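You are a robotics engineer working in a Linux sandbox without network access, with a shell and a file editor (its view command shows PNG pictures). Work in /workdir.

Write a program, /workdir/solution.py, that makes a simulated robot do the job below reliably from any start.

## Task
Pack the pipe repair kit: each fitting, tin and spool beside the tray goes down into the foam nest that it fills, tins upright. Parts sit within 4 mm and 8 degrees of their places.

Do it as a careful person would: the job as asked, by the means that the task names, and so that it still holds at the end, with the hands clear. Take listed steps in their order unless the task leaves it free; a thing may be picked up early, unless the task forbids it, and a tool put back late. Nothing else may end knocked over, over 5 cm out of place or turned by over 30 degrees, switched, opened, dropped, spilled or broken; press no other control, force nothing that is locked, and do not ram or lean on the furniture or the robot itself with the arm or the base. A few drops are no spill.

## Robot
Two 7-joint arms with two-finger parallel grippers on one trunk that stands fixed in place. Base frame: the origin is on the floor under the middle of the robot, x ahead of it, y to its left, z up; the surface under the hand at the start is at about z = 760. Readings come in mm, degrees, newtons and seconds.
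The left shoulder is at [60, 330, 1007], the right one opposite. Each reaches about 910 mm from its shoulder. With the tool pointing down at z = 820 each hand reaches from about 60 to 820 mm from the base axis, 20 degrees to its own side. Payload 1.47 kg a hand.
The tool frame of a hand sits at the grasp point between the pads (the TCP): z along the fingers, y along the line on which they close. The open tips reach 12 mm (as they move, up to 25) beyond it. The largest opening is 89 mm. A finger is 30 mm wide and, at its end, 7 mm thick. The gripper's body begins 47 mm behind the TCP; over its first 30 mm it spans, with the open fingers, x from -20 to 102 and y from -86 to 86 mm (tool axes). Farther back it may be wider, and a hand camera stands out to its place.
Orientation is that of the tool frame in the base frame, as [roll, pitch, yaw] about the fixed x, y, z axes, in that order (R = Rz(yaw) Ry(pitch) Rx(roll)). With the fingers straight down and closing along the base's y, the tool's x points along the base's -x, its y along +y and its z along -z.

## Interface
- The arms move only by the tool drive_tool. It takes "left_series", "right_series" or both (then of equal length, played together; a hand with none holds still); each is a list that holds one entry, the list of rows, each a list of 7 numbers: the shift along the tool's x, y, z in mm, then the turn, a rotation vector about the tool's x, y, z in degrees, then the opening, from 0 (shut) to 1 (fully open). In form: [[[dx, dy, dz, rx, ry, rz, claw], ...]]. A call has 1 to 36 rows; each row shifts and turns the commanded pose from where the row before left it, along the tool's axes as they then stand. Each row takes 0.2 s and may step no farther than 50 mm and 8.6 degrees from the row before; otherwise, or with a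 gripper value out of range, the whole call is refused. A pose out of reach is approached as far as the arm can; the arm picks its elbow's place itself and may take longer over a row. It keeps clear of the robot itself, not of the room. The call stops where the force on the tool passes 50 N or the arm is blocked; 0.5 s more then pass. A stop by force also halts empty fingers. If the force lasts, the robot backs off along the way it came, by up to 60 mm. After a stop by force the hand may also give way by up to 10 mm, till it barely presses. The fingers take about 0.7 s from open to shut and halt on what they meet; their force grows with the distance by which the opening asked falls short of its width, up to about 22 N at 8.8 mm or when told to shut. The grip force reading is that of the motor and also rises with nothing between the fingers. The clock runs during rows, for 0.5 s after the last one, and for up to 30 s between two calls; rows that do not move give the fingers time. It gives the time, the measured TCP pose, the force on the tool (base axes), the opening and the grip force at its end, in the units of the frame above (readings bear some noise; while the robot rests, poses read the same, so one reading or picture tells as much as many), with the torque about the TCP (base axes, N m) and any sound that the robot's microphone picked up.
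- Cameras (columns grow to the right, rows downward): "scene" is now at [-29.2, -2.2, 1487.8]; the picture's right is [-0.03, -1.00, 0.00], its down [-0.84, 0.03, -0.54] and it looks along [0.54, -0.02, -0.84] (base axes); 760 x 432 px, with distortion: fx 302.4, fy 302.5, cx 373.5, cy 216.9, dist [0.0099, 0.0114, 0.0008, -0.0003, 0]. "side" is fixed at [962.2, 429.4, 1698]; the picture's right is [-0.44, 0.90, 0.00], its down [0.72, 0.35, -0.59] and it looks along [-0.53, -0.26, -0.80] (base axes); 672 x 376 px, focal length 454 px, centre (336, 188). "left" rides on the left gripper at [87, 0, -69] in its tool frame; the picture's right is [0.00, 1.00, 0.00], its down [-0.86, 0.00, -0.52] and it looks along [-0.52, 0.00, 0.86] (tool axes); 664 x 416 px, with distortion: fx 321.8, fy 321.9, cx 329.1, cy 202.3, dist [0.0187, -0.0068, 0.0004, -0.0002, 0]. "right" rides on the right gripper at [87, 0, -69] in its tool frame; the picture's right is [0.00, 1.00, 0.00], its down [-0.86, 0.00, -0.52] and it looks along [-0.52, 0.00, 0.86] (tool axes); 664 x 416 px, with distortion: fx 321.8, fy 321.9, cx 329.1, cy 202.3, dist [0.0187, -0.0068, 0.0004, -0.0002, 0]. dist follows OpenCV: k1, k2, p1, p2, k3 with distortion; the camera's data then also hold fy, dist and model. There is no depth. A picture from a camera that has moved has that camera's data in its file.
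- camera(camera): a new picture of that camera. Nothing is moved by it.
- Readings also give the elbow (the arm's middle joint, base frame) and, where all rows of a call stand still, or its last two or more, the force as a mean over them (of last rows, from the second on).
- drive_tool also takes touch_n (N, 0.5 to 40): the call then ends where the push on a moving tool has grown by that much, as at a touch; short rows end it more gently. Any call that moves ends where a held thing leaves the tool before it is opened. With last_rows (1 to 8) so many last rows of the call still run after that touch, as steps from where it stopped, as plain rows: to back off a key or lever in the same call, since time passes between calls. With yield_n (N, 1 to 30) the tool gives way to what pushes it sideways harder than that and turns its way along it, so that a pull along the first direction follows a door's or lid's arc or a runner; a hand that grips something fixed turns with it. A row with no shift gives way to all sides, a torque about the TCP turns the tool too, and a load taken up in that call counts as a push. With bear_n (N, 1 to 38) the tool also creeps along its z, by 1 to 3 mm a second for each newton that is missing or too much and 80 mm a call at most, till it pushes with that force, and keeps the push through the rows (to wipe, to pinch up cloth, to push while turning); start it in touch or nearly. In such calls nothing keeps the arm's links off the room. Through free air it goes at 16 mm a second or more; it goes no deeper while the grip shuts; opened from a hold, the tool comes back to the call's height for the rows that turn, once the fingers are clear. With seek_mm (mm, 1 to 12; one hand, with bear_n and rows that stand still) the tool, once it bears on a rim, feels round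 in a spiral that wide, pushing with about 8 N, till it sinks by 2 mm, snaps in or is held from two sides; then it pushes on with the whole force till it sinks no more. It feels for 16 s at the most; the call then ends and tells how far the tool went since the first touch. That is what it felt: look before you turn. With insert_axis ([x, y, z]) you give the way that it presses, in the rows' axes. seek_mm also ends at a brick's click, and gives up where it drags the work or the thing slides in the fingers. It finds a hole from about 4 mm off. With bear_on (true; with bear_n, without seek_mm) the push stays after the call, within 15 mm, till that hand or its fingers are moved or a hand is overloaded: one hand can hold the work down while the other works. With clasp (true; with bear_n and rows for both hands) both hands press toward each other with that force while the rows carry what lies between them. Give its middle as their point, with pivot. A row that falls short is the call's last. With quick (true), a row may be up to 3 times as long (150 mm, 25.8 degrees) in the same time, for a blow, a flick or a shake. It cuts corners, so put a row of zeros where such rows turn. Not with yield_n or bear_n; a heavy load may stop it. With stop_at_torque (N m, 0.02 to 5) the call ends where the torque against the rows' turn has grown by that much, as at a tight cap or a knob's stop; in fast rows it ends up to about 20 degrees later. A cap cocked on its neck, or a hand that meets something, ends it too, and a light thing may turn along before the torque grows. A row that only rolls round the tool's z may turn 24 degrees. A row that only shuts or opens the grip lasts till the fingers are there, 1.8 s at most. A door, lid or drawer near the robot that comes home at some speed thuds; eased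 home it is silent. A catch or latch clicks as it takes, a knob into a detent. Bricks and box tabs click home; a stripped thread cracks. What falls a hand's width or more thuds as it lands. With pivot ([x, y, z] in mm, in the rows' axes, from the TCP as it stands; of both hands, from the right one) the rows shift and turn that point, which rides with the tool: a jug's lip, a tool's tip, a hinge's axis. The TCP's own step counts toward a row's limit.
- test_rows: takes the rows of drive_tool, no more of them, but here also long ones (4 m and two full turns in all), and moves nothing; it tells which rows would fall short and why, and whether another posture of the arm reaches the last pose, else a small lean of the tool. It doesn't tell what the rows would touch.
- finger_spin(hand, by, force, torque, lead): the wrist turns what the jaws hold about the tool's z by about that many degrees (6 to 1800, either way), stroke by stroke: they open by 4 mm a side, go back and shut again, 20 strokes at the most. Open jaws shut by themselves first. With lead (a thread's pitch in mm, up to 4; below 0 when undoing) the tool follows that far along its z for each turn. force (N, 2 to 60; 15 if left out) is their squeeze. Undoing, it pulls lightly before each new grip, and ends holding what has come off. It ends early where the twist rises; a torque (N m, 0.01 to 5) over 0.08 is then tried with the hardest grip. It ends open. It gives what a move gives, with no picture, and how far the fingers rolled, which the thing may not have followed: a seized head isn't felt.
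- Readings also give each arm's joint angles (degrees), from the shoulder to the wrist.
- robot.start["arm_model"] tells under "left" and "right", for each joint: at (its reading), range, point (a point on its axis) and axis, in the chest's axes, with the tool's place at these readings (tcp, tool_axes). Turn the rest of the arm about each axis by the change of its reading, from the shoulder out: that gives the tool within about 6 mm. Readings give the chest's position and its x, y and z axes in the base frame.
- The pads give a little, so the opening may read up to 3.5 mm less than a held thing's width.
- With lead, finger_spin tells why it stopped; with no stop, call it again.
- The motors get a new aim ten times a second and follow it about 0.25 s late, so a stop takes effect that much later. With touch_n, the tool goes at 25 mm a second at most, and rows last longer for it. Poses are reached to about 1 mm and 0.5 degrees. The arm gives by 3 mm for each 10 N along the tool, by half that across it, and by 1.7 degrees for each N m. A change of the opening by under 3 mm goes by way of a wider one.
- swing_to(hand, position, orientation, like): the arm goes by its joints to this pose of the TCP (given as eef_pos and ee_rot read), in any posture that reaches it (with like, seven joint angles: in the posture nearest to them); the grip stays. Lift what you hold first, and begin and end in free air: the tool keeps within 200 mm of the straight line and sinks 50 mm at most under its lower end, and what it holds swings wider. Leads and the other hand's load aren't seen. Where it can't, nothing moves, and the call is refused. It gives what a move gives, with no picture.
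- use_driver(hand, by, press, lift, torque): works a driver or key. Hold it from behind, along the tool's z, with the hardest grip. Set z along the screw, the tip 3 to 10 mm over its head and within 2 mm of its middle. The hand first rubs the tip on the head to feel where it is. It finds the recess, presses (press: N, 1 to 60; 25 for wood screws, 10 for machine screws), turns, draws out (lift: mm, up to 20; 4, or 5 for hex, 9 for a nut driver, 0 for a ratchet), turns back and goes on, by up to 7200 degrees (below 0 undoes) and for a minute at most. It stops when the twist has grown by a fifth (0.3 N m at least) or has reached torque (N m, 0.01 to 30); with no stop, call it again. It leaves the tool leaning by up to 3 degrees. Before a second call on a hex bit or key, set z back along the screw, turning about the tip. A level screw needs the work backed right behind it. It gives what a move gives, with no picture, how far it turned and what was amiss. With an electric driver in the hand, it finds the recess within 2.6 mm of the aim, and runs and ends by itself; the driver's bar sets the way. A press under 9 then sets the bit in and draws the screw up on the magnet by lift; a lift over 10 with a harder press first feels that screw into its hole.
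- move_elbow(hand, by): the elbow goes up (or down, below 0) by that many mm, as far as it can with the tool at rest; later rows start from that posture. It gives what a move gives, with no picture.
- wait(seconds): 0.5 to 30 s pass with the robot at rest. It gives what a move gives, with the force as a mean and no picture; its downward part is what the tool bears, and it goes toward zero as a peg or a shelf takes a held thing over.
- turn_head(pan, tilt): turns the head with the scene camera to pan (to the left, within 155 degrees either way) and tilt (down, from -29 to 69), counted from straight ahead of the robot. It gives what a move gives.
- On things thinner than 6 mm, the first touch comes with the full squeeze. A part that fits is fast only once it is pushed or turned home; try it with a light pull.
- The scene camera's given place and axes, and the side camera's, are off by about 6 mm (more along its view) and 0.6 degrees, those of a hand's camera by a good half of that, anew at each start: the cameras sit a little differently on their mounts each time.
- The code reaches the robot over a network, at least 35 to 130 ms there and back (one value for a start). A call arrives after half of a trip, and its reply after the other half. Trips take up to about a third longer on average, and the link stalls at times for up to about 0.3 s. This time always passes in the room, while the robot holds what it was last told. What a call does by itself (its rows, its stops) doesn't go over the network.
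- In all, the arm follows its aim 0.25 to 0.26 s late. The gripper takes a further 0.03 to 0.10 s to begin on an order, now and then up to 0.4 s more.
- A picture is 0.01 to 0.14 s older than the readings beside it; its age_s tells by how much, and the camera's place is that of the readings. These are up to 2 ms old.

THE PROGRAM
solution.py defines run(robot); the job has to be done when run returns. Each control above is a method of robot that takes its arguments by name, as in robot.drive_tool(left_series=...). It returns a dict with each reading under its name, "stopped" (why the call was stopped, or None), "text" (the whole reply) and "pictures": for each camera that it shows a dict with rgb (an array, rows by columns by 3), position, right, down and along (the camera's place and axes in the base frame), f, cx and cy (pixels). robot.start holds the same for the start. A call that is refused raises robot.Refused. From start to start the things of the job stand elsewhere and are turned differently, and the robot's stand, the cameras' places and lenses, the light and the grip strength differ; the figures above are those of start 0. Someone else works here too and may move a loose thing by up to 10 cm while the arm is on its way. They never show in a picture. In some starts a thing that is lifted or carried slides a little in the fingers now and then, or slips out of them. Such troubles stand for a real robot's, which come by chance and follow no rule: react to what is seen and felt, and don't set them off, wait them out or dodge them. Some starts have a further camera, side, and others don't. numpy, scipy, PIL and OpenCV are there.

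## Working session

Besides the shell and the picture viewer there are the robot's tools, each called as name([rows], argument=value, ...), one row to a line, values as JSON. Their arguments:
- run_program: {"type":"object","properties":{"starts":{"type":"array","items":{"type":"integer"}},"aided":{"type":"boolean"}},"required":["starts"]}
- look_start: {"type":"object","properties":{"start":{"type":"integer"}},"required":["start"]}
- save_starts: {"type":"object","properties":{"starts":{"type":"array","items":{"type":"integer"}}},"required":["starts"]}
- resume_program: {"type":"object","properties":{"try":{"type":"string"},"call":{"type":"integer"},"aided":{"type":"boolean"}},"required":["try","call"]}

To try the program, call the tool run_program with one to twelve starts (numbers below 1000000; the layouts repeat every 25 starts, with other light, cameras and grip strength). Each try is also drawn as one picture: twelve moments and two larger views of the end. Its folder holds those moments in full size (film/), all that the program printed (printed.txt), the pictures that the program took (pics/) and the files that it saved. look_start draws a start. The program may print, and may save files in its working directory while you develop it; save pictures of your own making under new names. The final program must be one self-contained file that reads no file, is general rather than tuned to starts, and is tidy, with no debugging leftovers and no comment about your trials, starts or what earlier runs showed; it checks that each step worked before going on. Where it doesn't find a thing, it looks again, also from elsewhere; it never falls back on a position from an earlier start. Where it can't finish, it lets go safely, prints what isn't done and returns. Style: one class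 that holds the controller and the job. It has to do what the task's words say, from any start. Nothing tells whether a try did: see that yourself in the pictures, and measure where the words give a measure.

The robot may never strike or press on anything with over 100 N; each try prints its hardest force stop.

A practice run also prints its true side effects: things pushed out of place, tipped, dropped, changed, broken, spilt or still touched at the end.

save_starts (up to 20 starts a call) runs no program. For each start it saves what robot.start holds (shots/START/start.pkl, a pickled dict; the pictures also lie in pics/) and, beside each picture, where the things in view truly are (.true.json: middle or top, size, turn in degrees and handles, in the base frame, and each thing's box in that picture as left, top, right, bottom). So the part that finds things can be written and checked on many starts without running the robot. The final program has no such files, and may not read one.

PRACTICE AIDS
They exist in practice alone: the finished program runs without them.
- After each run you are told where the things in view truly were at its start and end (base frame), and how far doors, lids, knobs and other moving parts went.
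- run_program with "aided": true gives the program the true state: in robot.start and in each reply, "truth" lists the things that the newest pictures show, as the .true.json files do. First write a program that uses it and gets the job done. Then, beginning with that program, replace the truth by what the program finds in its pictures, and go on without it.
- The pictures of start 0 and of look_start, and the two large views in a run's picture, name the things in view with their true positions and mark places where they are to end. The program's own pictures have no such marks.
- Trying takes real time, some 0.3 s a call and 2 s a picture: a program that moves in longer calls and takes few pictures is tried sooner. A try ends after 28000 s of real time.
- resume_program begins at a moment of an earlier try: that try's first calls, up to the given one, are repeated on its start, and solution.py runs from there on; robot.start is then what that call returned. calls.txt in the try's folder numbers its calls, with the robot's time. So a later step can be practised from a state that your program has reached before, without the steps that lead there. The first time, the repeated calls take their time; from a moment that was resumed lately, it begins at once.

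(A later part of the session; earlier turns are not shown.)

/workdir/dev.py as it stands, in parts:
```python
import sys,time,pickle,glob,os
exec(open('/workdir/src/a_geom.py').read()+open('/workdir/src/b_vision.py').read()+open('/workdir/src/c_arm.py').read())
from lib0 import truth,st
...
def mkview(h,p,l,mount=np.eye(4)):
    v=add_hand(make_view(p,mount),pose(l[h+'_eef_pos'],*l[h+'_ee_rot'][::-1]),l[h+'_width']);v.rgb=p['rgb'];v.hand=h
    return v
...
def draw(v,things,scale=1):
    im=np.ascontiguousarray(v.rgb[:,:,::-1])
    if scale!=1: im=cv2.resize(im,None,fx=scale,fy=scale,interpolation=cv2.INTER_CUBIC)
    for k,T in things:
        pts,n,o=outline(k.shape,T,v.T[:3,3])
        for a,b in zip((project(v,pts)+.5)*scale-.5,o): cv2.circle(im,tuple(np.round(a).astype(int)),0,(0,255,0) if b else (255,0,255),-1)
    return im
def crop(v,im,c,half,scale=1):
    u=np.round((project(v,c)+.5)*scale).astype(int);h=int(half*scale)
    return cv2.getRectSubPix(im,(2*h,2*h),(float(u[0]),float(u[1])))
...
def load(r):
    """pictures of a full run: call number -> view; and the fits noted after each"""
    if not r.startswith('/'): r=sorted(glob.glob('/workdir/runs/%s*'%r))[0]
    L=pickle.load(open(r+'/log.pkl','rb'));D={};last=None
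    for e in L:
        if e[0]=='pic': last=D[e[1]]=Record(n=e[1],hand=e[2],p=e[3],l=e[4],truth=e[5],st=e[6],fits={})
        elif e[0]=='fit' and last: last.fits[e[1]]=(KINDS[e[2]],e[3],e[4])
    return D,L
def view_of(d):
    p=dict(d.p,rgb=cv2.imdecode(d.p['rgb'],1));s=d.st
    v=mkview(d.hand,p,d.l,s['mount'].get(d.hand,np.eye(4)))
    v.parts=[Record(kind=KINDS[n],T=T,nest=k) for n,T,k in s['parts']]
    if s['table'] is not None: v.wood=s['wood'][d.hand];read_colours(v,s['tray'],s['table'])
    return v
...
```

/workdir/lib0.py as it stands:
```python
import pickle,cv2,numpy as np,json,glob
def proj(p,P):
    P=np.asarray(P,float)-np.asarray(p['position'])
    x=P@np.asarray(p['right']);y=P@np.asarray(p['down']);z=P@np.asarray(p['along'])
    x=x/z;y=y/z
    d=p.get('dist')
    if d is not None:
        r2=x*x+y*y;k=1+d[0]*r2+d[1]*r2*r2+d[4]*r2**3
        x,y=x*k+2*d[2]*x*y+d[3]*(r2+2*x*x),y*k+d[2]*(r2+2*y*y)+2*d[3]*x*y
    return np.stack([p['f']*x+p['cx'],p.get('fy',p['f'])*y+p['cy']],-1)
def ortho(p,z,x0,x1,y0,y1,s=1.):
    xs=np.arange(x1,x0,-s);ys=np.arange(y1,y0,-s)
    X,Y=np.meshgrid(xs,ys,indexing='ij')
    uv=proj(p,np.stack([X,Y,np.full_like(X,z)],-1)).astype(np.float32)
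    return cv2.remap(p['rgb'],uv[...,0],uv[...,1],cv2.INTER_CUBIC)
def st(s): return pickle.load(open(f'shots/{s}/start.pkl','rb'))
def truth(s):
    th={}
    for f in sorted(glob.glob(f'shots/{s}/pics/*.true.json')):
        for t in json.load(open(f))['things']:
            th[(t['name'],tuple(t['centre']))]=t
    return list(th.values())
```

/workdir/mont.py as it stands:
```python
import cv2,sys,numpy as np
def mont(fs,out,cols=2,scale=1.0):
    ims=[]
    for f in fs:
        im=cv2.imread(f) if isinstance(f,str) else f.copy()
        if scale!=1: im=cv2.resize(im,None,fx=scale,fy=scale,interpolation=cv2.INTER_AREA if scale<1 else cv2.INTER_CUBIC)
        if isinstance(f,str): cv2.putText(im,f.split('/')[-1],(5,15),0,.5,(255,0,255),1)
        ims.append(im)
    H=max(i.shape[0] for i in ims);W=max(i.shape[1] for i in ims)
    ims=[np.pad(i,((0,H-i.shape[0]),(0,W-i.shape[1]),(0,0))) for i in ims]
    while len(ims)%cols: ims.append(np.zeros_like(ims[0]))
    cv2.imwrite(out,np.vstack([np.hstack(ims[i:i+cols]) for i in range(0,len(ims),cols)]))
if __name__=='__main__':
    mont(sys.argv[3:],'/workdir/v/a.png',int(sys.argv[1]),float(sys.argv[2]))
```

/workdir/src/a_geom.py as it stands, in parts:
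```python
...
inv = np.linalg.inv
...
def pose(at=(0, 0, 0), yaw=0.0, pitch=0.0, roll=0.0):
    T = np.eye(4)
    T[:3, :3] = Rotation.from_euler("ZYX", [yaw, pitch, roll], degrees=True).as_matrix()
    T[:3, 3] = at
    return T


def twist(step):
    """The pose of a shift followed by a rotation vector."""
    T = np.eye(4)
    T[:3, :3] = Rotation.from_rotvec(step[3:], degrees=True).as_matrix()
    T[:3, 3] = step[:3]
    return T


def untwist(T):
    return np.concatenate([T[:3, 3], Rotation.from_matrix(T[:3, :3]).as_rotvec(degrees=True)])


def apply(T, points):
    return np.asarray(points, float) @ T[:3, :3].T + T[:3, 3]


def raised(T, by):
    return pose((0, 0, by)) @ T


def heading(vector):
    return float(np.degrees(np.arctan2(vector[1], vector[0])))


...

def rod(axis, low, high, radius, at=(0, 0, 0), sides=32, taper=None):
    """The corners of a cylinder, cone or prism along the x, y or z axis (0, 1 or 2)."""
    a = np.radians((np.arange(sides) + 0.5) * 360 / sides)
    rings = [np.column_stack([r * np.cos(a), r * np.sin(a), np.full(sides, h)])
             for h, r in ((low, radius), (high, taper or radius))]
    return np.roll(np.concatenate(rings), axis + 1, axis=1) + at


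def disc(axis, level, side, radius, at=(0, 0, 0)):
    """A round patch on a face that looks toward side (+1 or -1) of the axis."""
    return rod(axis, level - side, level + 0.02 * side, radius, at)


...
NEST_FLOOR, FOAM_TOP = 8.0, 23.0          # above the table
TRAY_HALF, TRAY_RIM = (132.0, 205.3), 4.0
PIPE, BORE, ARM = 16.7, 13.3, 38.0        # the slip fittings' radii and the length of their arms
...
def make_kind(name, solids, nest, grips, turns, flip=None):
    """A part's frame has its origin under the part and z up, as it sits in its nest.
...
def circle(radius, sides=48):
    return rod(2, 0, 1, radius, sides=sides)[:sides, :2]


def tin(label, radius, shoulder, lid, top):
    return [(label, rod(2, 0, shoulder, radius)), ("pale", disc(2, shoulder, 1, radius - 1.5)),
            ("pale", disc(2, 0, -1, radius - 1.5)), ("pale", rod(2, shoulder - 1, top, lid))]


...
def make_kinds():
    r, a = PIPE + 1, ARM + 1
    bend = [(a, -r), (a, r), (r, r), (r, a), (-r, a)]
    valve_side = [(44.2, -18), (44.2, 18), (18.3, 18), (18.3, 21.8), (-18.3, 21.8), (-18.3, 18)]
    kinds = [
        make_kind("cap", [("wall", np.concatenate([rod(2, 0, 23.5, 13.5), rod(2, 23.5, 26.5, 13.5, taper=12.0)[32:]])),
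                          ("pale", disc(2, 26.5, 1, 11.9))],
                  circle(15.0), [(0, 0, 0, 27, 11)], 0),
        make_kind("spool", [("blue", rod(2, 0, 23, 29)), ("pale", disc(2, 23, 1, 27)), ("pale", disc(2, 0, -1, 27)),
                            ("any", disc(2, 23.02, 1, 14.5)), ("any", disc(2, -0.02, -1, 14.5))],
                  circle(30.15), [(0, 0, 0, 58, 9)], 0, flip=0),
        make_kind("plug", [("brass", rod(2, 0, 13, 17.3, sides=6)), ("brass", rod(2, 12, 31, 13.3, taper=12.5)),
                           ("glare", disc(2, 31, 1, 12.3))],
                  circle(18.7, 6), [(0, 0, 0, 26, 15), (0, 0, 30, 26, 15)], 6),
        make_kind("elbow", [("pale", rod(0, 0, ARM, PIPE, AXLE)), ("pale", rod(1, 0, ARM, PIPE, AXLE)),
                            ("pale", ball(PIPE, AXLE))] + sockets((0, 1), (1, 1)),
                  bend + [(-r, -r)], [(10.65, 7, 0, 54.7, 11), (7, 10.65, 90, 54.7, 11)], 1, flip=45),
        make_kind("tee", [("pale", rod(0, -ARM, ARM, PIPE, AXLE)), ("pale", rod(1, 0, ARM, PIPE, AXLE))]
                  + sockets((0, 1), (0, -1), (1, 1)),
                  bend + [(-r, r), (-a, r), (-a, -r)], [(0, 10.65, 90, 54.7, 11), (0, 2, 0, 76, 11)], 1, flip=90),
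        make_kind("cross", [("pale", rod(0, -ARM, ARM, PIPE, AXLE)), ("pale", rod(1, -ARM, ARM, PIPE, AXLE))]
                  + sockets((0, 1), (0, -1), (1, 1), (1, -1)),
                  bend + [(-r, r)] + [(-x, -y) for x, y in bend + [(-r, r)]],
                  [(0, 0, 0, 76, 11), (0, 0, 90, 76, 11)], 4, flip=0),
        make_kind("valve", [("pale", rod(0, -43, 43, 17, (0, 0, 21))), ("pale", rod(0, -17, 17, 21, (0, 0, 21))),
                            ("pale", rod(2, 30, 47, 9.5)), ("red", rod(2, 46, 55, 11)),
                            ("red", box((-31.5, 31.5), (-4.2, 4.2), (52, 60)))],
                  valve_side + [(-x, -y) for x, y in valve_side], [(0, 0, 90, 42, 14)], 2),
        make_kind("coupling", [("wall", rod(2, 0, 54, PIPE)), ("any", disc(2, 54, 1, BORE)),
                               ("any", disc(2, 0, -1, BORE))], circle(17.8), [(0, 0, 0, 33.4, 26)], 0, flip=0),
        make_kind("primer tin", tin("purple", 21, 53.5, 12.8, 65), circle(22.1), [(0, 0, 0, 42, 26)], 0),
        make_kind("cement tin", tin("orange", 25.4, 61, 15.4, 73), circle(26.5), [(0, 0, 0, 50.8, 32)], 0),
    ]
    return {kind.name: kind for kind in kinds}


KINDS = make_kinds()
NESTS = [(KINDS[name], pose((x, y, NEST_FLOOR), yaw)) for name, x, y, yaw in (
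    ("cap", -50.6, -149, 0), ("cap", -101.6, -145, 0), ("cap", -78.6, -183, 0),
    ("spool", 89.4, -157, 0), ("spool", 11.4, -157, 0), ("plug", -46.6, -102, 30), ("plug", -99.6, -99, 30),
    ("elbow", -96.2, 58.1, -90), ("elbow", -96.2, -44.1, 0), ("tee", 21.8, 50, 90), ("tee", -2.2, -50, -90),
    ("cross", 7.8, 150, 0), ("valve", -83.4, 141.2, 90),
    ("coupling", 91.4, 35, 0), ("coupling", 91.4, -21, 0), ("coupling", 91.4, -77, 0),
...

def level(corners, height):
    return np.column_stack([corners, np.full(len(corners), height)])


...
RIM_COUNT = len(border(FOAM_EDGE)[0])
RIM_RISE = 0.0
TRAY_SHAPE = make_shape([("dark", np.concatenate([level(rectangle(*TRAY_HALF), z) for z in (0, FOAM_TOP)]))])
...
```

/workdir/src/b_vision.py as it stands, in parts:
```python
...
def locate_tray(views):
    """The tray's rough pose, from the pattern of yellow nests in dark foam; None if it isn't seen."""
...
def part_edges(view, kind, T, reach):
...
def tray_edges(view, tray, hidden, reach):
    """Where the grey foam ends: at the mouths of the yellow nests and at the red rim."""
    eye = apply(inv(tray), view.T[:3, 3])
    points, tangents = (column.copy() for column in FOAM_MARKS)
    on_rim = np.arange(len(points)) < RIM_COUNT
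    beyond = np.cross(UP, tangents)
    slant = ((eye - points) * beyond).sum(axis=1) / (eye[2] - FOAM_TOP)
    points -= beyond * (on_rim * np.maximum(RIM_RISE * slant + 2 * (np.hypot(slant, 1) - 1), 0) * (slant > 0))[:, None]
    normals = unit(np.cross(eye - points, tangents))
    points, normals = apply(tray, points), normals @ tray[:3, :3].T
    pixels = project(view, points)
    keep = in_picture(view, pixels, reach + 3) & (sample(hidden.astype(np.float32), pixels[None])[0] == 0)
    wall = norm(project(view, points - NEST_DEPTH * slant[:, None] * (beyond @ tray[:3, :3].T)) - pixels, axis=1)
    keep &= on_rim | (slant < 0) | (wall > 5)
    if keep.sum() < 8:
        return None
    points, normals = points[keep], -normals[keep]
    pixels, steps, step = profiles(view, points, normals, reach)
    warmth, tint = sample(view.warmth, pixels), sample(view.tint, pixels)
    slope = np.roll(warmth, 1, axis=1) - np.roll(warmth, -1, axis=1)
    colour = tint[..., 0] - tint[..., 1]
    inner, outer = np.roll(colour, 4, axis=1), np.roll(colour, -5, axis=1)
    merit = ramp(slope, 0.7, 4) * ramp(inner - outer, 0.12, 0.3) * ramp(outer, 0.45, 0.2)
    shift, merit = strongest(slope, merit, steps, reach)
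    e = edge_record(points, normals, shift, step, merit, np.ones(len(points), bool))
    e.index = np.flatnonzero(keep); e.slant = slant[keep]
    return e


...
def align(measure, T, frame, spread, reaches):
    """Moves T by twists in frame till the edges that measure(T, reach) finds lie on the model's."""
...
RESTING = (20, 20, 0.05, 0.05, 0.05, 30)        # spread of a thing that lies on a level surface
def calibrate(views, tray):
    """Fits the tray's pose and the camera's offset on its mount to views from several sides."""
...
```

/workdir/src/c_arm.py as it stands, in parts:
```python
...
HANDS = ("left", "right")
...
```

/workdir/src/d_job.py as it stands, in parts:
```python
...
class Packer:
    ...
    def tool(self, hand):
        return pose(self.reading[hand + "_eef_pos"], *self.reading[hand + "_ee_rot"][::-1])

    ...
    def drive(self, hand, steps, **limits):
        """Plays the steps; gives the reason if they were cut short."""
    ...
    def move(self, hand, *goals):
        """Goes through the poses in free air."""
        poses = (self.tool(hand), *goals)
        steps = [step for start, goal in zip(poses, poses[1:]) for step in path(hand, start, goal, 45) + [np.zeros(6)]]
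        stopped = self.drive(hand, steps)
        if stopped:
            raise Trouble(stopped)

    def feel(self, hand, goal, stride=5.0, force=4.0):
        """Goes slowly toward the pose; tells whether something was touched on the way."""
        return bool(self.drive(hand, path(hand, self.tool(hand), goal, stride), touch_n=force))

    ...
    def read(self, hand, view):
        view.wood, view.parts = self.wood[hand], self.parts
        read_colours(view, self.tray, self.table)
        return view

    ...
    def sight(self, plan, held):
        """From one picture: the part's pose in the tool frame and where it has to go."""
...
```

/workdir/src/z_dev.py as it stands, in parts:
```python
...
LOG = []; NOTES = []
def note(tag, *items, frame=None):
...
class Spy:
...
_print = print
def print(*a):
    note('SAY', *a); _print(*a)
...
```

```bash
cd /workdir && python - <<'E'
s=open('src/a_geom.py').read()
a=s.index('    ("cap", -50.6');b=s.index('def level(')
s=s[:a]+'''    ("cap", -51.7, -147.5, 0), ("cap", -102.7, -143.5, 0), ("cap", -79.7, -181.5, 0),
    ("spool", 88.2, -155.5, 0), ("spool", 10.2, -155.5, 0), ("plug", -47.7, -100.5, 30), ("plug", -100.7, -97.5, 30),
    ("elbow", -97.7, 59.6, -90), ("elbow", -97.7, -42.6, 0), ("tee", 20.3, 51.5, 90), ("tee", -3.8, -48.5, -90),
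    ("cross", 6.4, 151.5, 0), ("valve", -84.5, 142.5, 90),
    ("coupling", 90.2, 36.5, 0), ("coupling", 90.2, -19.5, 0), ("coupling", 90.2, -75.5, 0),
    ("primer tin", 90.2, 95.5, 0), ("cement tin", 90.2, 162.5, 0))]


'''+s[b:]
s=s.replace('(132.0, 205.3), 4.0','(131.25, 207.25), 4.0').replace('RIM_RISE = 0.0','RIM_RISE = 2.8')
s=s.replace('circle(15.0)','circle(14.75)').replace('circle(30.15)','circle(30.25)').replace('circle(18.7, 6)','circle(18.6, 6)').replace('circle(17.8)','circle(17.9)').replace('circle(22.1)','circle(22.2)').replace('circle(26.5)','circle(26.7)')
s=s.replace('r, a = PIPE + 1, ARM + 1','r, a = PIPE + 1.15, ARM + 1.15')
s=s.replace('[(44.2, -18), (44.2, 18), (18.3, 18), (18.3, 21.8), (-18.3, 21.8), (-18.3, 18)]','[(44.3, -18.1), (44.3, 18.1), (18.4, 18.1), (18.4, 22), (-18.4, 22), (-18.4, 18.1)]')
open('src/a_geom.py','w').write(s)
s=open('src/b_vision.py').read()
s=s.replace('(on_rim * np.maximum(RIM_RISE * slant + 2 * (np.hypot(slant, 1) - 1), 0) * (slant > 0))[:, None]','(on_rim * RIM_RISE * np.maximum(slant, 0))[:, None]')
open('src/b_vision.py','w').write(s)
E
rm runs/*/cal.pkl; python t15.py | sed 's/np.float64//g' | cut -c1-170
cat > t16.py <<'E'
from dev import *
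D,L=load(sys.argv[1]);ims=[];half=int(sys.argv[3]);sc=int(sys.argv[4])
for n in map(int,sys.argv[5:]):
    d=D[n];v=view_of(d)
    v.rgb=np.uint8(255*(v.rgb/255.)**.6)
    for tag,(k,T,T0) in d.fits.items():
        if tag=='loose': continue
        im=crop(v,draw(v,[],sc),apply(T,k.shape.centre),half,sc)
        cv2.putText(im,'%d %s'%(n,tag),(5,15),0,.6,(255,0,255),2);ims.append(im)
mont(ims,'v/a.png',int(sys.argv[2]),1)
E
python t16.py 008 4 55 3 33 37 40 229 93 97 101 114 190 193 196 210
```

```text
1 [-0.02 -0.02 -0.08  0.  ] [ 0.51 -0.62  4.18  0.12 -0.07  0.18] 0.44 [ 0.03 -0.46  0.26  0.1 ] [ 2.64  3.7   3.53 -0.11 -0.38  0.03] 0.37
2 [ 0.02 -0.   -0.01  0.  ] [ 2.08  1.37  3.15  0.23 -0.39 -0.01] 0.5 [-0.49  0.17 -0.01  0.04] [ 0.29  1.22  9.2  -0.2   0.33 -0.18] 0.61
4 [-0.01 -0.   -0.01 -0.01] [ 1.38  0.57  7.35 -0.26  0.1  -0.11] 0.51 [0.16 0.44 0.29 0.03] [ 0.04  4.04 -3.17 -0.06  0.03 -0.22] 0.61
10 [-0.01 -0.01  0.06 -0.  ] [ 2.36  0.9   2.22  0.01 -0.15  0.34] 0.46 [-0.42  0.42  0.11 -0.  ] [-0.81  1.6  -1.42  0.11 -0.23  0.12] 0.49
13 [ 0.02 -0.   -0.01  0.01] [ 0.41  4.52  8.89 -0.08  0.14 -0.51] 0.44 [0.05 0.45 0.24 0.04] [-1.46 -1.78  5.8  -0.46  0.05 -0.06] 0.45
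16 [ 0.01  0.01 -0.01 -0.02] [ 5.48  0.57  0.19 -0.09 -0.   -0.23] 0.42 [-0.4  -0.16 -0.01  0.15] [-1.53 -2.17 -7.64 -0.18  0.48  0.31] 0.31
19 [0.03 0.02 0.08 0.02] [ 1.54  0.99 -2.53 -0.22 -0.47 -0.24] 0.39 [-0.9   0.13  0.03  0.13] [ 3.33  0.98  5.38 -0.06  0.23  0.29] 0.45
23 [-0.01  0.02  0.1  -0.02] [ 1.61 -1.33 -0.62  0.14 -0.02 -0.24] 0.45 [-0.27  0.21 -0.59  0.12] [-2.26  0.98 -3.22  0.23  0.27 -0.09] 0.48
7 [-0.    0.01  0.03 -0.01] [-4.28  2.67 -1.46  0.16  0.2   0.11] 0.36 [ 0.53 -0.14  0.2  -0.07] [-0.72  0.16  1.6  -0.03  0.13 -0.3 ] 0.43
(1, 0) [('-0.6', 1882, (-0.0)), ('-0.4', 2283, (0.04)), ('-0.0', 998, (-0.16))]
(-1, 0) [('-1.4', 872, (0.46)), ('-0.6', 746, (-0.04)), ('-0.4', 2494, (0.02))]
(0, 1) [('-1.2', 144, (-0.27)), ('-1.0', 97, (-0.61)), ('-0.8', 522, (0.53)), ('-0.4', 337, (0.14)), ('-0.2', 61, (0.05)), ('-0.0', 251, (-0.28)), ('0.2', 177, (-0.01)), 
(0, -1) [('-1.2', 793, (0.03)), ('-1.0', 49, (0.01)), ('-0.8', 1050, (-0.04)), ('-0.2', 112, (0.19)), ('-0.0', 213, (0.03)), ('0.2', 165, (0.22))]
cap [ -51.7 -147.5] [0.01 0.03 0.02] 1273
cap [-102.7 -143.5] [ 0.02 -0.04  0.01] 1572
cap [ -79.7 -181.5] [ 0.08 -0.02 -0.  ] 1310
spool [  88.2 -155.5] [ 0.02 -0.02  0.01] 1512
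spool [  10.2 -155.5] [ 0.05  0.   -0.01] 1264
plug [ -47.7 -100.5] [ 0.04  0.06 -0.05] 572
plug [-100.7  -97.5] [-0.01  0.01 -0.05] 895
elbow [-97.7  59.6] [-0.04 -0.01 -0.  ] 1524
elbow [-97.7 -42.6] [-0.    0.03 -0.04] 1090
tee [20.3 51.5] [ 0.02  0.07 -0.  ] 1586
tee [ -3.8 -48.5] [ 0.01 -0.05  0.01] 1109
cross [  6.4 151.5] [-0.07 -0.   -0.03] 1751
valve [-84.5 142.5] [-0.    0.08  0.04] 2444
coupling [90.2 36.5] [ 0.04 -0.   -0.05] 1358
coupling [ 90.2 -19.5] [ 0.02 -0.07 -0.05] 1192
coupling [ 90.2 -75.5] [-0.04 -0.03 -0.04] 1419
primer tin [90.2 95.5] [-0.   -0.01 -0.03] 1863
cement tin [ 90.2 162.5] [-0.   -0.03 -0.01] 1870
```

View /workdir/v/a.png

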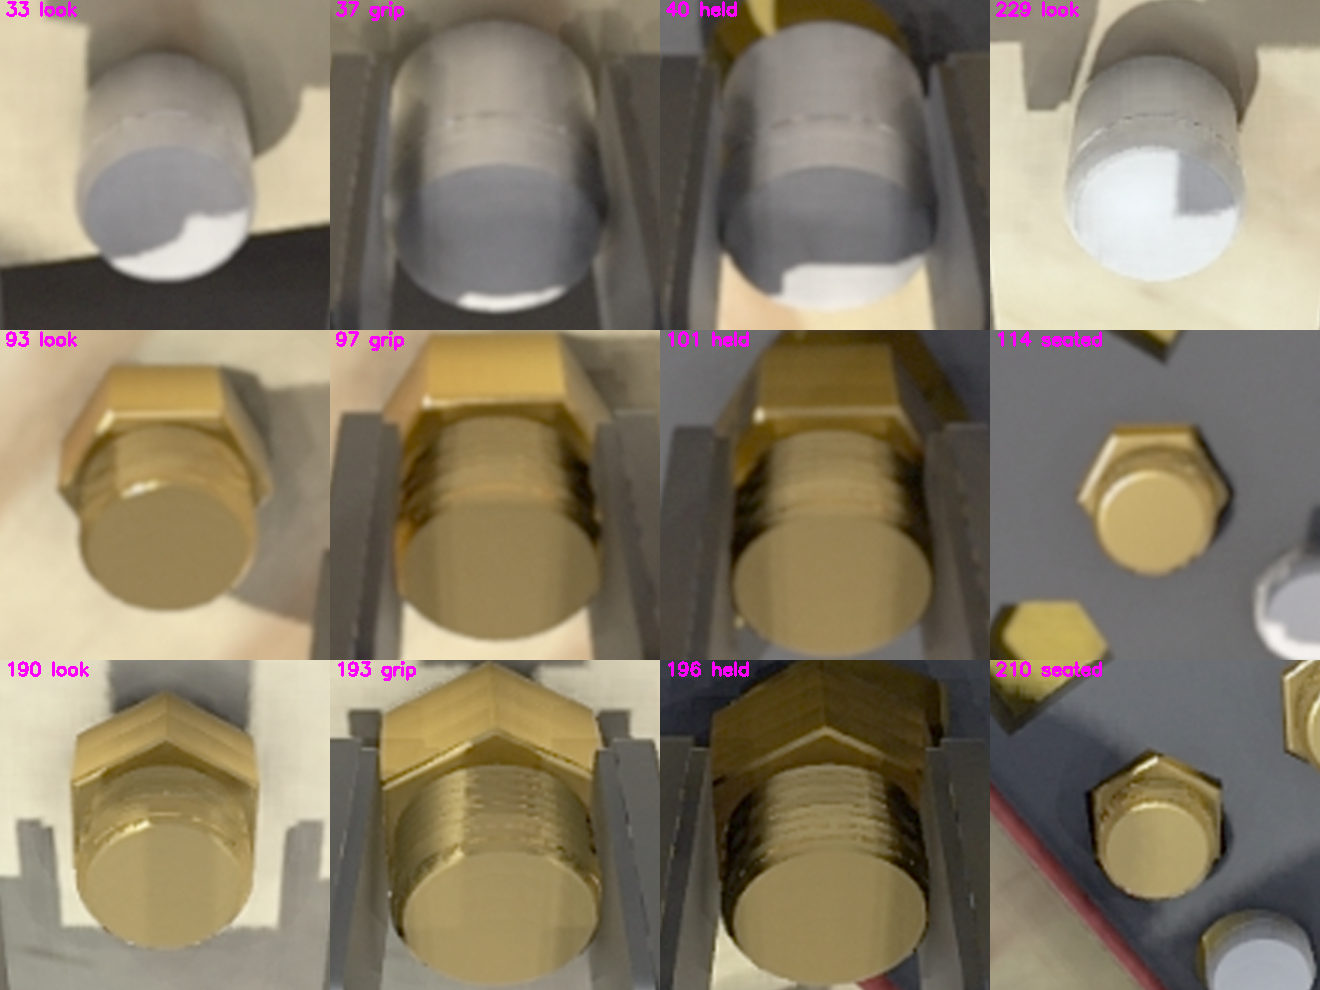

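```bash
cd /workdir && cat >> dev.py <<'E'
def recal(D):
    """recalibrate an old run with the present code"""
    ns=sorted(D);M={}
    for h in HANDS:
        vs=[mkview(h,dict(D[n].p,rgb=cv2.imdecode(D[n].p['rgb'],1)),D[n].l) for n in ns if D[n].hand==h][:6]
        tray,M[h],_=calibrate(vs,locate_tray(vs))
    for d in D.values(): d.st=dict(d.st,mount=M,tray=tray)
    return M,tray
E
cat > t17.py <<'E'
from dev import *
from scipy.optimize import minimize
D,L=load('008');old=D[40].st['mount'];M,tray=recal(D)
print([untwist(inv(old[h])@M[h]) for h in HANDS],tray[:3,3])
def lathe(*rings): return np.concatenate([rod(2,z,z,r)[:32] for z,r in rings])
B={'cap':(lambda p:[("wall",lathe((0,p[0]),(p[1],p[0]),(p[3],p[2])))],[13.5,19,12,26.5]),
 'plug':(lambda p:[("brass",rod(2,0,p[1],p[0],sides=6)),("brass",lathe((p[1]-1,p[2]),(p[3],p[4]),(p[5],p[6])))],[17.3,14,13.3,29.5,12.5,31,11.3]),
 'spool':(lambda p:[("blue",rod(2,0,p[1],p[0])),("pale",disc(2,p[1],1,p[2])),("any",disc(2,p[1]+.02,1,p[3]))],[29,23,27,14.5]),
 'coupling':(lambda p:[("wall",rod(2,0,p[1],p[0])),("any",disc(2,p[1],1,p[2]))],[16.7,54,13.3]),
 'primer tin':(lambda p:tin("purple",*p),[21,53.5,12.8,65]),
 'cement tin':(lambda p:tin("orange",*p),[25.4,61,15.4,73]),
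}
for name in sys.argv[1:]:
    f,p0=B[name];K=KINDS[name]
    data=[(view_of(d),T) for d in D.values() for tag,(k,T,T0) in d.fits.items() if k is K and tag in('look','grip')]
    def cost(p,show=False):
        k=make_kind(name,f(p),K.nest,K.grips,K.turns);tot=[]
        for v,T in data:
            T=align(lambda T,r:[part_edges(v,k,T,r)],T,pose(apply(T,k.shape.centre)),RESTING,(4,3,2))
            e=part_edges(v,k,T,3);tot.append((e.merit*np.exp(-.5*(e.pixels/.8)**2)).sum()/e.merit.sum())
            if show: ims.append(crop(v,draw(v,[(k,T)],3),apply(T,k.shape.centre),70,3))
        return -np.mean(tot)
    p=np.array(p0,float);best=cost(p);b0=best
    for st in (1,.5,.5,.25):
        for i in range(len(p)):
            for sg in (1,-1):
                while True:
                    q=p.copy();q[i]+=sg*st;c=cost(q)
                    if c<best-1e-3: p,best=q,c
                    else: break
    print(name,p0,p,b0,best);ims=[];cost(p,True);mont(ims,'v/%s.png'%name[:4],3,1)
E
(python t17.py cap spool coupling & python t17.py plug 'primer tin' 'cement tin'; wait)
```

```text
[array([ 0.02, -0.08, -0.28,  0.  , -0.  , -0.11]), array([-0.01,  0.92, -0.54,  0.13, -0.02, -0.1 ])] [470.22  69.95 760.  ]
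cap [13.5, 19, 12, 26.5] [13.5  22.25 12.   25.5 ] -0.6695010602074921 -0.7317869144223822
spool [29, 23, 27, 14.5] [29.  22.  26.5 14.5] -0.5816065634916149 -0.678991265374049
coupling [16.7, 54, 13.3] [16.7  53.5  13.55] -0.6858870787489458 -0.7112842600787124
[array([ 0.02, -0.08, -0.28,  0.  , -0.  , -0.11]), array([-0.01,  0.92, -0.54,  0.13, -0.02, -0.1 ])] [470.22  69.95 760.  ]
plug [17.3, 14, 13.3, 29.5, 12.5, 31, 11.3] [17.3  14.75 15.05 29.5  12.5  30.75 11.55] -0.6814627329472442 -0.7240147488492407
primer tin [21, 53.5, 12.8, 65] [20.5 53.5 12.3 65. ] -0.5074578871957816 -0.6387580692190048
cement tin [25.4, 61, 15.4, 73] [25.4 62.5 15.4 74. ] -0.5509773665132076 -0.5967513205376687
```

```bash
cd /workdir && python - <<'E'
import cv2,numpy as np
from mont import mont
a=cv2.imread('v/plug.png');b=cv2.imread('v/cap.png')
cv2.imwrite('v/a.png',np.vstack([a[:420],b[:420]]))
E
```

```text
(no output)
```

View /workdir/v/a.png

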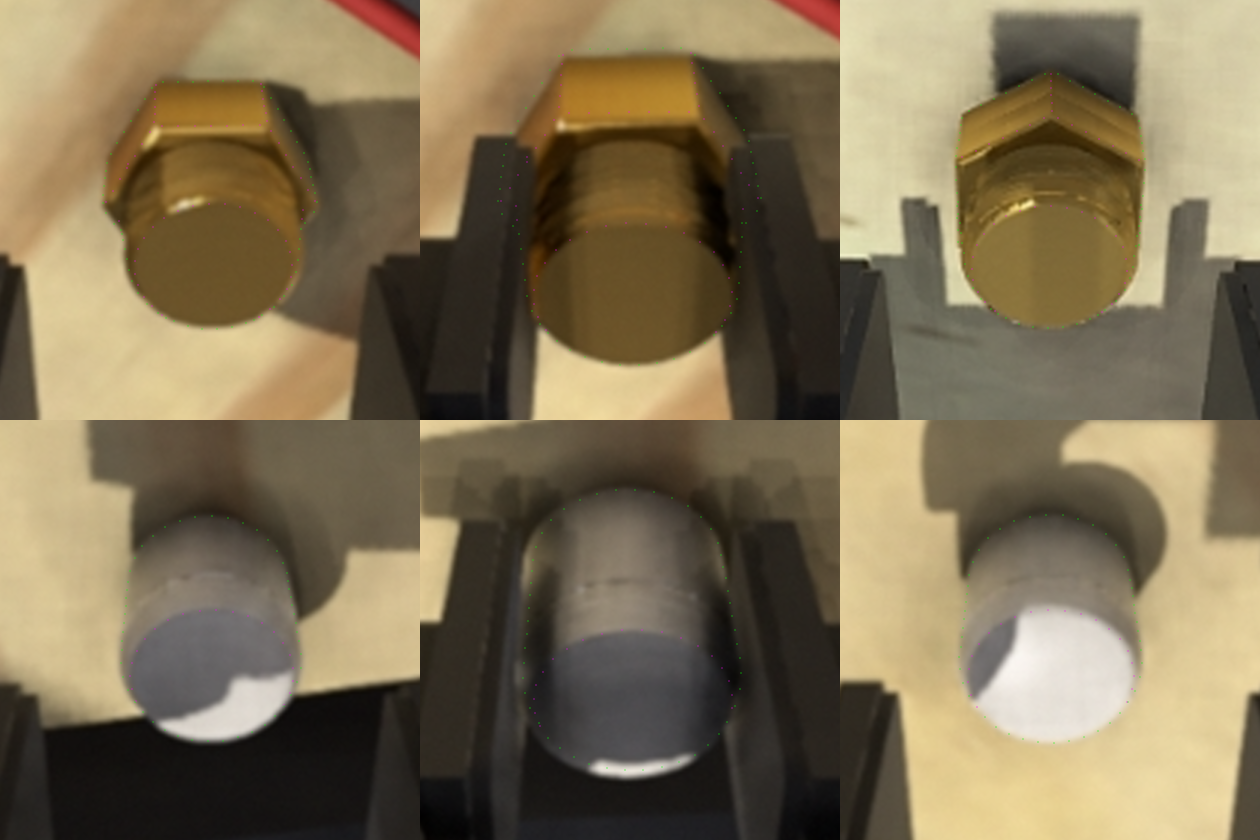

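```bash
cd /workdir && python - <<'E'
s=open('src/a_geom.py').read()
a=s.index('def rod(');b=s.index('def disc(')
s=s[:a]+'''def lathe(*rings, sides=32):
    """The corners of a convex solid round the z axis, from the (height, radius) of its rings."""
    a = np.radians((np.arange(sides) + 0.5) * 360 / sides)
    return np.concatenate([np.column_stack([r * np.cos(a), r * np.sin(a), np.full(sides, h)]) for h, r in rings])


def rod(axis, low, high, radius, at=(0, 0, 0), sides=32):
    """The corners of a cylinder or prism along the x, y or z axis (0, 1 or 2)."""
    return np.roll(lathe((low, radius), (high, radius), sides=sides), axis + 1, axis=1) + at


'''+s[b:]
a=s.index('        make_kind("cap"');b=s.index('        make_kind("elbow"')
s=s[:a]+'''        make_kind("cap", [("wall", lathe((0, 13.5), (21, 13.5), (26.1, 11.9))), ("pale", disc(2, 26.1, 1, 11.6))],
                  circle(14.75), [(0, 0, 0, 27, 11)], 0),
        make_kind("spool", [("blue", rod(2, 0, 22.6, 29)), ("pale", disc(2, 22.6, 1, 26.6)),
                            ("pale", disc(2, 0, -1, 26.6)), ("any", disc(2, 22.62, 1, 14.5)),
                            ("any", disc(2, -0.02, -1, 14.5))],
                  circle(30.25), [(0, 0, 0, 58, 9)], 0, flip=0),
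        make_kind("plug", [("brass", rod(2, 0, 14.5, 17.3, sides=6)),
                           ("brass", lathe((13.5, 13.4), (29.3, 12.7), (30.9, 11.5))), ("glare", disc(2, 30.9, 1, 11))],
                  circle(18.6, 6), [(0, 0, 0, 26, 17), (0, 0, 30, 26, 17)], 6),
'''+s[b:]
s=s.replace('tin("purple", 21, 53.5, 12.8, 65)','tin("purple", 20.8, 53.5, 12.4, 65)').replace('tin("orange", 25.4, 61, 15.4, 73)','tin("orange", 25.4, 62, 15.4, 73.4)')
s=s.replace('return rod(2, 0, 1, radius, sides=sides)[:sides, :2]','return lathe((0, radius), sides=sides)[:, :2]')
open('src/a_geom.py','w').write(s)
E
cat > mkstate.py <<'E'
from dev import *
D,L=load(sys.argv[1]);d=D[int(sys.argv[2])]
if sys.argv[1]=='008': recal(D)
pickle.dump((d.st,{t:(k.name,T) for t,(k,T,T0) in d.fits.items()},d.hand,d.l),open('/workdir/state.pkl','wb'))
E
python mkstate.py 008 40
cat > src/x_exp.py <<'E'

def restore(robot):
    spy = Spy(robot); spy.packer = k = Packer(spy)
    st, fits, hand, l = pickle.load(open('/workdir/state.pkl', 'rb'))
    k.tray, k.table, k.mount, k.wood = st['tray'], st['table'], st['mount'], st['wood']
    k.parts = [Record(kind=KINDS[n], T=T, nest=q) for n, T, q in st['parts']]
    k.reading = l; k.claw = {h: 0.0 for h in HANDS}
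    return k, fits, hand
def run(robot):
  try:
    k, fits, hand = restore(robot)
    name, T = fits['held']; kind = KINDS[name]
    part = min((p for p in k.parts if p.kind is kind), key=lambda p: p.T[0, 3]); part.T = T
    held = inv(k.tool(hand)) @ T
    nest = 1; place0 = k.tray @ NESTS[nest][1]
    place0[:3, :3] = pose(yaw=heading(T[:, 0]))[:3, :3]
    plan = Record(hand=hand, part=part, nest=nest, place=place0)
    F = lambda: (k.reading[hand + '_ft_force'], k.reading.get(hand + '_mean force', [0]), np.array(k.reading[hand + '_moment']) * 1000)
    def spiral(n, R, turns):
        t = np.arange(n + 1) / n; p = np.column_stack([R * np.sqrt(t) * np.cos(2 * np.pi * turns * np.sqrt(t)), R * np.sqrt(t) * np.sin(2 * np.pi * turns * np.sqrt(t))])
        return [np.array([*d, 0, 0, 0, 0]) for d in np.diff(p, axis=0)]
    held, place = k.sight(plan, held); goal = place @ inv(held)
    E = lambda: (k.tool(hand) - goal)[:3, 3]
    for off in ((2.5, 0), (0, 2.5), (-2.5, 0), (0, -2.5)):
        g = pose((*off, 0)) @ goal
        k.move(hand, raised(g, 18)); t0 = k.reading['clock']
        k.feel(hand, raised(g, 8), stride=2.0, force=3); note('touch', list(off), E(), *F(), k.reading['clock'] - t0)
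        if E()[2] > 12:
            k.drive(hand, [np.zeros(6)] * 4, bear_n=8, bear_on=True); note('bear', E(), *F(), k.reading['clock'] - t0)
            k.reading = k.robot.wait(seconds=0.5); note('wait', E(), *F())
        k.move(hand, raised(k.tool(hand), 21 - E()[2]))
    for off, kw in (((2, 0), dict(bear_n=2)), ((0, 2), dict(bear_n=3)), ((-2, 0), dict(bear_n=3, yield_n=3)), ((0, -2), dict(bear_n=2, yield_n=2)), ((2, 2), dict(bear_n=4))):
        held, place = k.sight(plan, held); goal = place @ inv(held)
        g = pose((*off, 0)) @ goal
        k.move(hand, raised(g, 17)); t0 = k.reading['clock']; e0 = E()
        k.drive(hand, spiral(24, 2.5, 2), **kw); note('spiral', list(off), kw, e0, E(), untwist(inv(goal) @ k.tool(hand))[3:], *F(), k.reading['clock'] - t0, k.reading['stopped'])
        k.move(hand, raised(k.tool(hand), 21 - E()[2]))
        k.move(hand, raised(goal, 21))
    k.sight(plan, held)
  except Exception: _print(traceback.format_exc()[-1500:])
  pickle.dump(LOG, open('log.pkl', 'wb'))
E
cat src/a_geom.py src/b_vision.py src/c_arm.py src/d_job.py src/z_dev.py src/x_exp.py > solution.py; python -c "import solution"; sed -n 36,44p runs/008_start0/calls.txt | cut -c1-150
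```

```text
36 72.4 s drive_tool
37 72.5 s camera
38 75.0 s drive_tool
39 78.0 s drive_tool
40 78.1 s camera
41 79.3 s drive_tool
42 80.3 s drive_tool
43 81.9 s drive_tool
44 82.9 s drive_tool
```

resume_program(try="008_start0", call=40)

```text
start 0: the program ran to its end; ended at 143 s after 45 calls; force stops 0; side effects: ck cap1 is still touched; picture: runs/009_start0/film.png
truly, at the start (base frame, mm): cement tin middle [563.0, -367.0, 796.0], turned 40.0 degrees; primer tin middle [666.0, 359.0, 792.0], turned -134.0 degrees; slip coupling middle [579.0, 471.0, 787.0], turned 3.0 degrees; slip coupling middle [453.0, -266.0, 787.0], turned 129.0 degrees; slip coupling middle [656.0, -42.0, 787.0], turned -96.0 degrees; thread tape spool middle [488.0, 485.0, 771.0], turned 110.0 degrees; thread tape spool middle [339.0, -420.0, 771.0], turned -59.0 degrees; slip cross middle [629.0, -240.0, 777.0], turned 16.0 degrees; slip tee middle [476.0, 374.0, 777.0], turned 88.0 degrees; slip tee middle [314.0, -195.0, 777.0], turned 87.0 degrees; red-handled valve middle [269.0, -100.0, 790.0], turned 174.0 degrees; slip elbow middle [661.0, 141.0, 777.0], turned -128.0 degrees; slip elbow middle [286.0, 298.0, 777.0], turned -49.0 degrees; brass hex plug middle [300.0, 10.0, 775.0], turned -26.0 degrees; brass hex plug middle [337.0, 411.0, 775.0], turned -165.0 degrees; pipe end cap middle [579.0, 342.0, 773.0], turned 170.0 degrees
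truly, at the end (base frame, mm): cement tin middle [563.0, -367.0, 796.0], turned 40.0 degrees; primer tin middle [666.0, 359.0, 792.0], turned -134.0 degrees; slip coupling middle [579.0, 471.0, 787.0], turned 3.0 degrees; slip coupling middle [453.0, -266.0, 787.0], turned 129.0 degrees; slip coupling middle [656.0, -42.0, 787.0], turned -96.0 degrees; thread tape spool middle [488.0, 485.0, 771.0], turned 110.0 degrees; thread tape spool middle [339.0, -420.0, 771.0], turned -59.0 degrees; slip cross middle [629.0, -240.0, 777.0], turned 16.0 degrees; slip tee middle [476.0, 374.0, 777.0], turned 88.0 degrees; slip tee middle [314.0, -195.0, 777.0], turned 87.0 degrees; red-handled valve middle [269.0, -100.0, 790.0], turned 174.0 degrees; slip elbow middle [661.0, 141.0, 777.0], turned -128.0 degrees; slip elbow middle [286.0, 298.0, 777.0], turned -49.0 degrees; brass hex plug middle [300.0, 10.0, 775.0], turned -26.0 degrees; brass hex plug middle [337.0, 411.0, 775.0], turned -165.0 degrees; pipe end cap middle [579.0, 342.0, 773.0], turned 170.0 degrees
```

```bash
cd /workdir && cat runs/009_start0/notes.txt | cut -c1-220; cat runs/009_start0/printed.txt
```

```text
  1 held q0.60 s0.99 [-0.4 -0.0 -0.3 0.0 -0.0 0.0] [0.3 0.1 -0.1] 0.89
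  1 loose q0.61 s0.99 [1.7 -0.0 -2.0 -0.0 -1.3 0.0]
  3 touch [2.5 0.0] [2.4 1.6 12.5] [0.0 0.3 0.5] [0.0] [0.0 0.0 10.0] 1.80
  4 bear [3.8 2.4 12.3] [-1.1 -0.9 7.0] [-1.5 -0.7 7.3] [10.0 20.0 -10.0] 3.20
  5 wait [3.8 2.5 12.3] [-0.3 -0.3 7.6] [-0.8 -0.8 7.6] [50.0 40.0 10.0]
  8 touch [0.0 2.5] [0.6 3.3 12.4] [-0.5 0.1 0.1] [0.0] [10.0 50.0 -10.0] 1.70
  9 bear [1.4 4.1 12.3] [-1.8 -1.3 7.7] [-1.2 -1.5 7.3] [60.0 70.0 0.0] 3.10
 10 wait [1.4 4.1 12.3] [-1.2 -1.4 7.4] [-1.1 -1.0 7.8] [30.0 30.0 10.0]
 13 touch [-2.5 0.0] [-3.3 0.8 7.6] [-0.1 0.5 -0.4] [0.0] [0.0 10.0 -20.0] 1.80
 16 touch [0.0 -2.5] [1.6 -1.5 12.6] [0.5 0.8 -0.2] [0.0] [-10.0 30.0 20.0] 1.90
 17 bear [2.0 -0.8 12.2] [-1.4 0.1 7.0] [-1.0 -0.9 7.0] [-100.0 10.0 -30.0] 3.30
 18 wait [2.0 -0.8 12.2] [-1.9 -0.3 7.2] [-1.1 -0.6 7.7] [-40.0 -20.0 -40.0]
 20 held q0.46 s0.98 [-0.4 0.0 -0.3 -0.0 -0.0 0.0] [0.7 0.3 -0.1] 0.90
 20 loose q0.46 s0.99 [1.1 -0.1 -1.5 0.0 -1.1 0.0]
 22 spiral [2.0 0.0] {'bear_n': 2} [1.5 0.1 17.6] [4.3 0.2 12.5] [0.1 0.3 -0.1] [0.1 0.9 1.8] [0.0] [20.0 20.0 20.0] 5.40 None
 25 held q0.57 s0.99 [0.4 -0.2 -0.3 -0.0 -0.0 0.1] [0.1 0.6 -0.1] 0.88
 25 loose q0.56 s0.99 [1.3 -0.3 -1.0 0.0 -1.0 0.1]
 27 spiral [0.0 2.0] {'bear_n': 3} [-0.2 2.0 17.6] [-0.1 1.4 4.8] [0.0 -0.1 -0.1] [-3.2 -1.2 1.8] [0.0] [-30.0 160.0 10.0] 5.30 None
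 30 held q0.55 s0.99 [0.4 0.1 -0.2 0.0 -0.1 -0.0] [0.3 0.2 -0.1] 0.89
 30 loose q0.55 s0.99 [1.3 0.1 -1.0 -0.0 -1.1 -0.0]
 32 spiral [-2.0 0.0] {'bear_n': 3, 'yield_n': 3} [-2.2 0.2 17.6] [0.3 0.4 4.8] [-0.2 -0.3 -0.1] [-2.4 2.3 3.0] [0.0] [110.0 40.0 30.0] 5.40 None
 35 held q0.56 s0.99 [0.2 -0.0 -0.2 0.0 -0.1 0.0] [0.5 0.2 -0.1] 0.88
 35 loose q0.56 s0.99 [0.9 -0.1 -0.7 0.0 -1.2 0.0]
 37 spiral [0.0 -2.0] {'bear_n': 2, 'yield_n': 2} [-1.1 -1.8 17.0] [0.1 -0.9 8.8] [0.4 -0.2 -0.2] [-2.3 3.0 0.4] [0.0] [100.0 70.0 -20.0] 5.30 None
 40 held q0.59 s0.94 [0.2 -0.3 -0.1 0.0 -0.1 0.0] [0.6 0.5 -0.0] 0.91
 40 loose q0.59 s0.94 [0.7 -0.3 -0.5 0.0 -1.1 0.0]
 42 spiral [2.0 2.0] {'bear_n': 4} [1.9 2.7 17.3] [4.9 2.5 13.3] [0.1 -0.0 0.4] [-0.3 1.5 3.4] [0.0] [50.0 0.0 10.0] 5.40 None
 45 held q0.55 s0.98 [-0.2 0.4 -0.2 -0.0 -0.1 -0.0] [0.4 0.3 -0.0] 0.90
 45 loose q0.55 s0.98 [0.4 0.3 -0.7 -0.0 -1.2 -0.0]
```

```bash
cd /workdir && python - <<'E'
from dev import *
D,L=load('009');cmd=None
def P(r,h): return pose(r[h+'_eef_pos'],*r[h+'_ee_rot'][::-1])
h='right'
for e in L:
    if e[0]!='call': continue
    _,n,name,kw,r=e;m=P(r,h)
    if name=='drive_tool' and cmd is not None:
        c0=cmd.copy()
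        for row in kw[h+'_series'][0]: cmd=cmd@twist(np.array(row[:6]))
        print(n,[k for k in kw if 'series' not in k],len(kw[h+'_series'][0]),'cmd',(cmd-c0)[:3,3].round(1),'e',(m-cmd)[:3,3].round(1),'t',r['clock'],'STOP' if r['stopped'] else '')
    if r['stopped']: cmd=m
for e in L:
    if e[0]=='call' and e[1] in (3,4,27,32): print(e[4]['text'][e[4]['text'].index('right_eef'):][:1200] if e[1]==32 else e[4]['stopped']); 
E
```

```text
4 ['bear_n', 'bear_on'] 4 cmd [0. 0. 0.] e [ 1.4  0.8 -0.2] t 81.8 
6 [] 2 cmd [0.  0.  8.7] e [ 0.5 -0.  -4.5] t 83.8 
7 [] 2 cmd [-2.9  0.9  1.3] e [ 1.  -0.1 -4.4] t 84.8 
8 ['touch_n'] 7 cmd [ -0.5   0.1 -10.1] e [ 1.5  0.7 -0. ] t 86.5 STOP
9 ['bear_n', 'bear_on'] 4 cmd [0. 0. 0.] e [ 0.8  0.8 -0.1] t 87.9 
11 [] 2 cmd [0.  0.  8.7] e [-0.4  0.1 -3.5] t 89.9 
12 [] 2 cmd [-2.7 -3.4  0.4] e [-0.9 -0.7 -3.8] t 90.8 
13 ['touch_n'] 6 cmd [ 0.3  0.8 -9.7] e [-1.6  0.  -4.2] t 92.6 
14 [] 2 cmd [ 0.1  0.  13.4] e [-1.  -0.2 -4.3] t 93.6 
15 [] 2 cmd [ 2.6 -3.  -2.9] e [-1.6 -0.4 -4.1] t 94.5 
16 ['touch_n'] 7 cmd [  0.5   0.3 -10.2] e [0.1 0.5 0.5] t 96.4 STOP
17 ['bear_n', 'bear_on'] 4 cmd [0. 0. 0.] e [ 0.4  0.7 -0.4] t 97.8 
19 [] 2 cmd [0.  0.  8.8] e [-0.5 -0.5 -5.2] t 99.8 
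21 [] 2 cmd [1.6 2.1 0.6] e [-1.  -0.5 -4.6] t 101.0 
22 ['bear_n'] 24 cmd [ 2.4 -0.8  0. ] e [-0.6  0.4 -9.7] t 106.4 
23 [] 2 cmd [0.  0.  8.5] e [ -0.3  -1.1 -10.7] t 107.4 
24 [] 2 cmd [-4.6  1.3  1. ] e [ -0.2  -0.7 -10.9] t 108.3 
26 [] 2 cmd [-0.9  1.9 -4.1] e [ -0.5  -0.8 -10.4] t 109.5 
27 ['bear_n'] 24 cmd [ 2.4 -0.8  0. ] e [ -2.7  -0.6 -23.2] t 114.8 
28 [] 2 cmd [-0.1  0.  16.2] e [ -1.   -1.6 -21.7] t 115.8 
29 [] 2 cmd [-1.5 -0.4 -1.5] e [ -0.9  -2.2 -21.9] t 116.8 
31 [] 2 cmd [-2.4  0.5 -4. ] e [ -1.1  -2.  -21.3] t 117.9 
32 ['bear_n', 'yield_n'] 24 cmd [ 2.4 -0.8  0. ] e [ -1.   -1.  -34.1] t 123.3 
33 [] 2 cmd [-0.   0.1 16.2] e [ -0.5  -3.3 -35. ] t 124.3 
34 [] 2 cmd [-0.7  1.7  1. ] e [  0.1  -2.8 -35.3] t 125.2 
36 [] 2 cmd [-0.6 -2.5 -4.2] e [ -1.   -2.6 -35.2] t 126.5 
37 ['bear_n', 'yield_n'] 24 cmd [ 2.4 -0.8  0. ] e [ -2.2  -0.9 -43.5] t 131.8 
38 [] 2 cmd [-0.1  0.1 12.2] e [ -2.   -2.3 -44.2] t 132.9 
39 [] 2 cmd [-0.2  2.2  0.7] e [ -2.   -2.4 -45.2] t 133.9 
41 [] 2 cmd [ 1.9  2.2 -2.9] e [ -2.1  -1.6 -44.8] t 135.2 
42 ['bear_n'] 24 cmd [ 2.4 -0.8  0. ] e [ -1.4  -1.  -48.9] t 140.6 
43 [] 2 cmd [-0.   0.1  7.7] e [ -3.1  -2.3 -50.4] t 141.5 
44 [] 2 cmd [-3.2 -1.3  1.5] e [ -2.2  -1.8 -50.5] t 142.5 
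stopped in row 6 (right hand): the force on the tool changed by as much as was asked; the commanded pose now lies on the row's line, as far along as the tool got
None
None
right_eef_pos: [370.2, -73.4, 807.9]
right_ee_rot: [179.8, 0.0, -18.3]
right_ft_force: [-2.4, 2.3, 3.0]
right_moment: [0.11, 0.04, 0.03]
right_width: 27.2
right_finger_force: 22.0
right_joint angles: [43.8, 3.8, -4.2, 142.3, 0.4, 34.1, 57.7]
right_elbow: [110.7, -285.4, 1295.9]
right joints allow a turn about the tool's z of: [120.0, -230.0]
chest position: [-0.0, 0.0, 1006.8]
chest axes: [[1.0, 0.0, 0.0001], [0.0, 1.0, 0.0], [-0.0001, 0.0, 1.0]]
head pan, tilt: [-1.8, 57.3]
```

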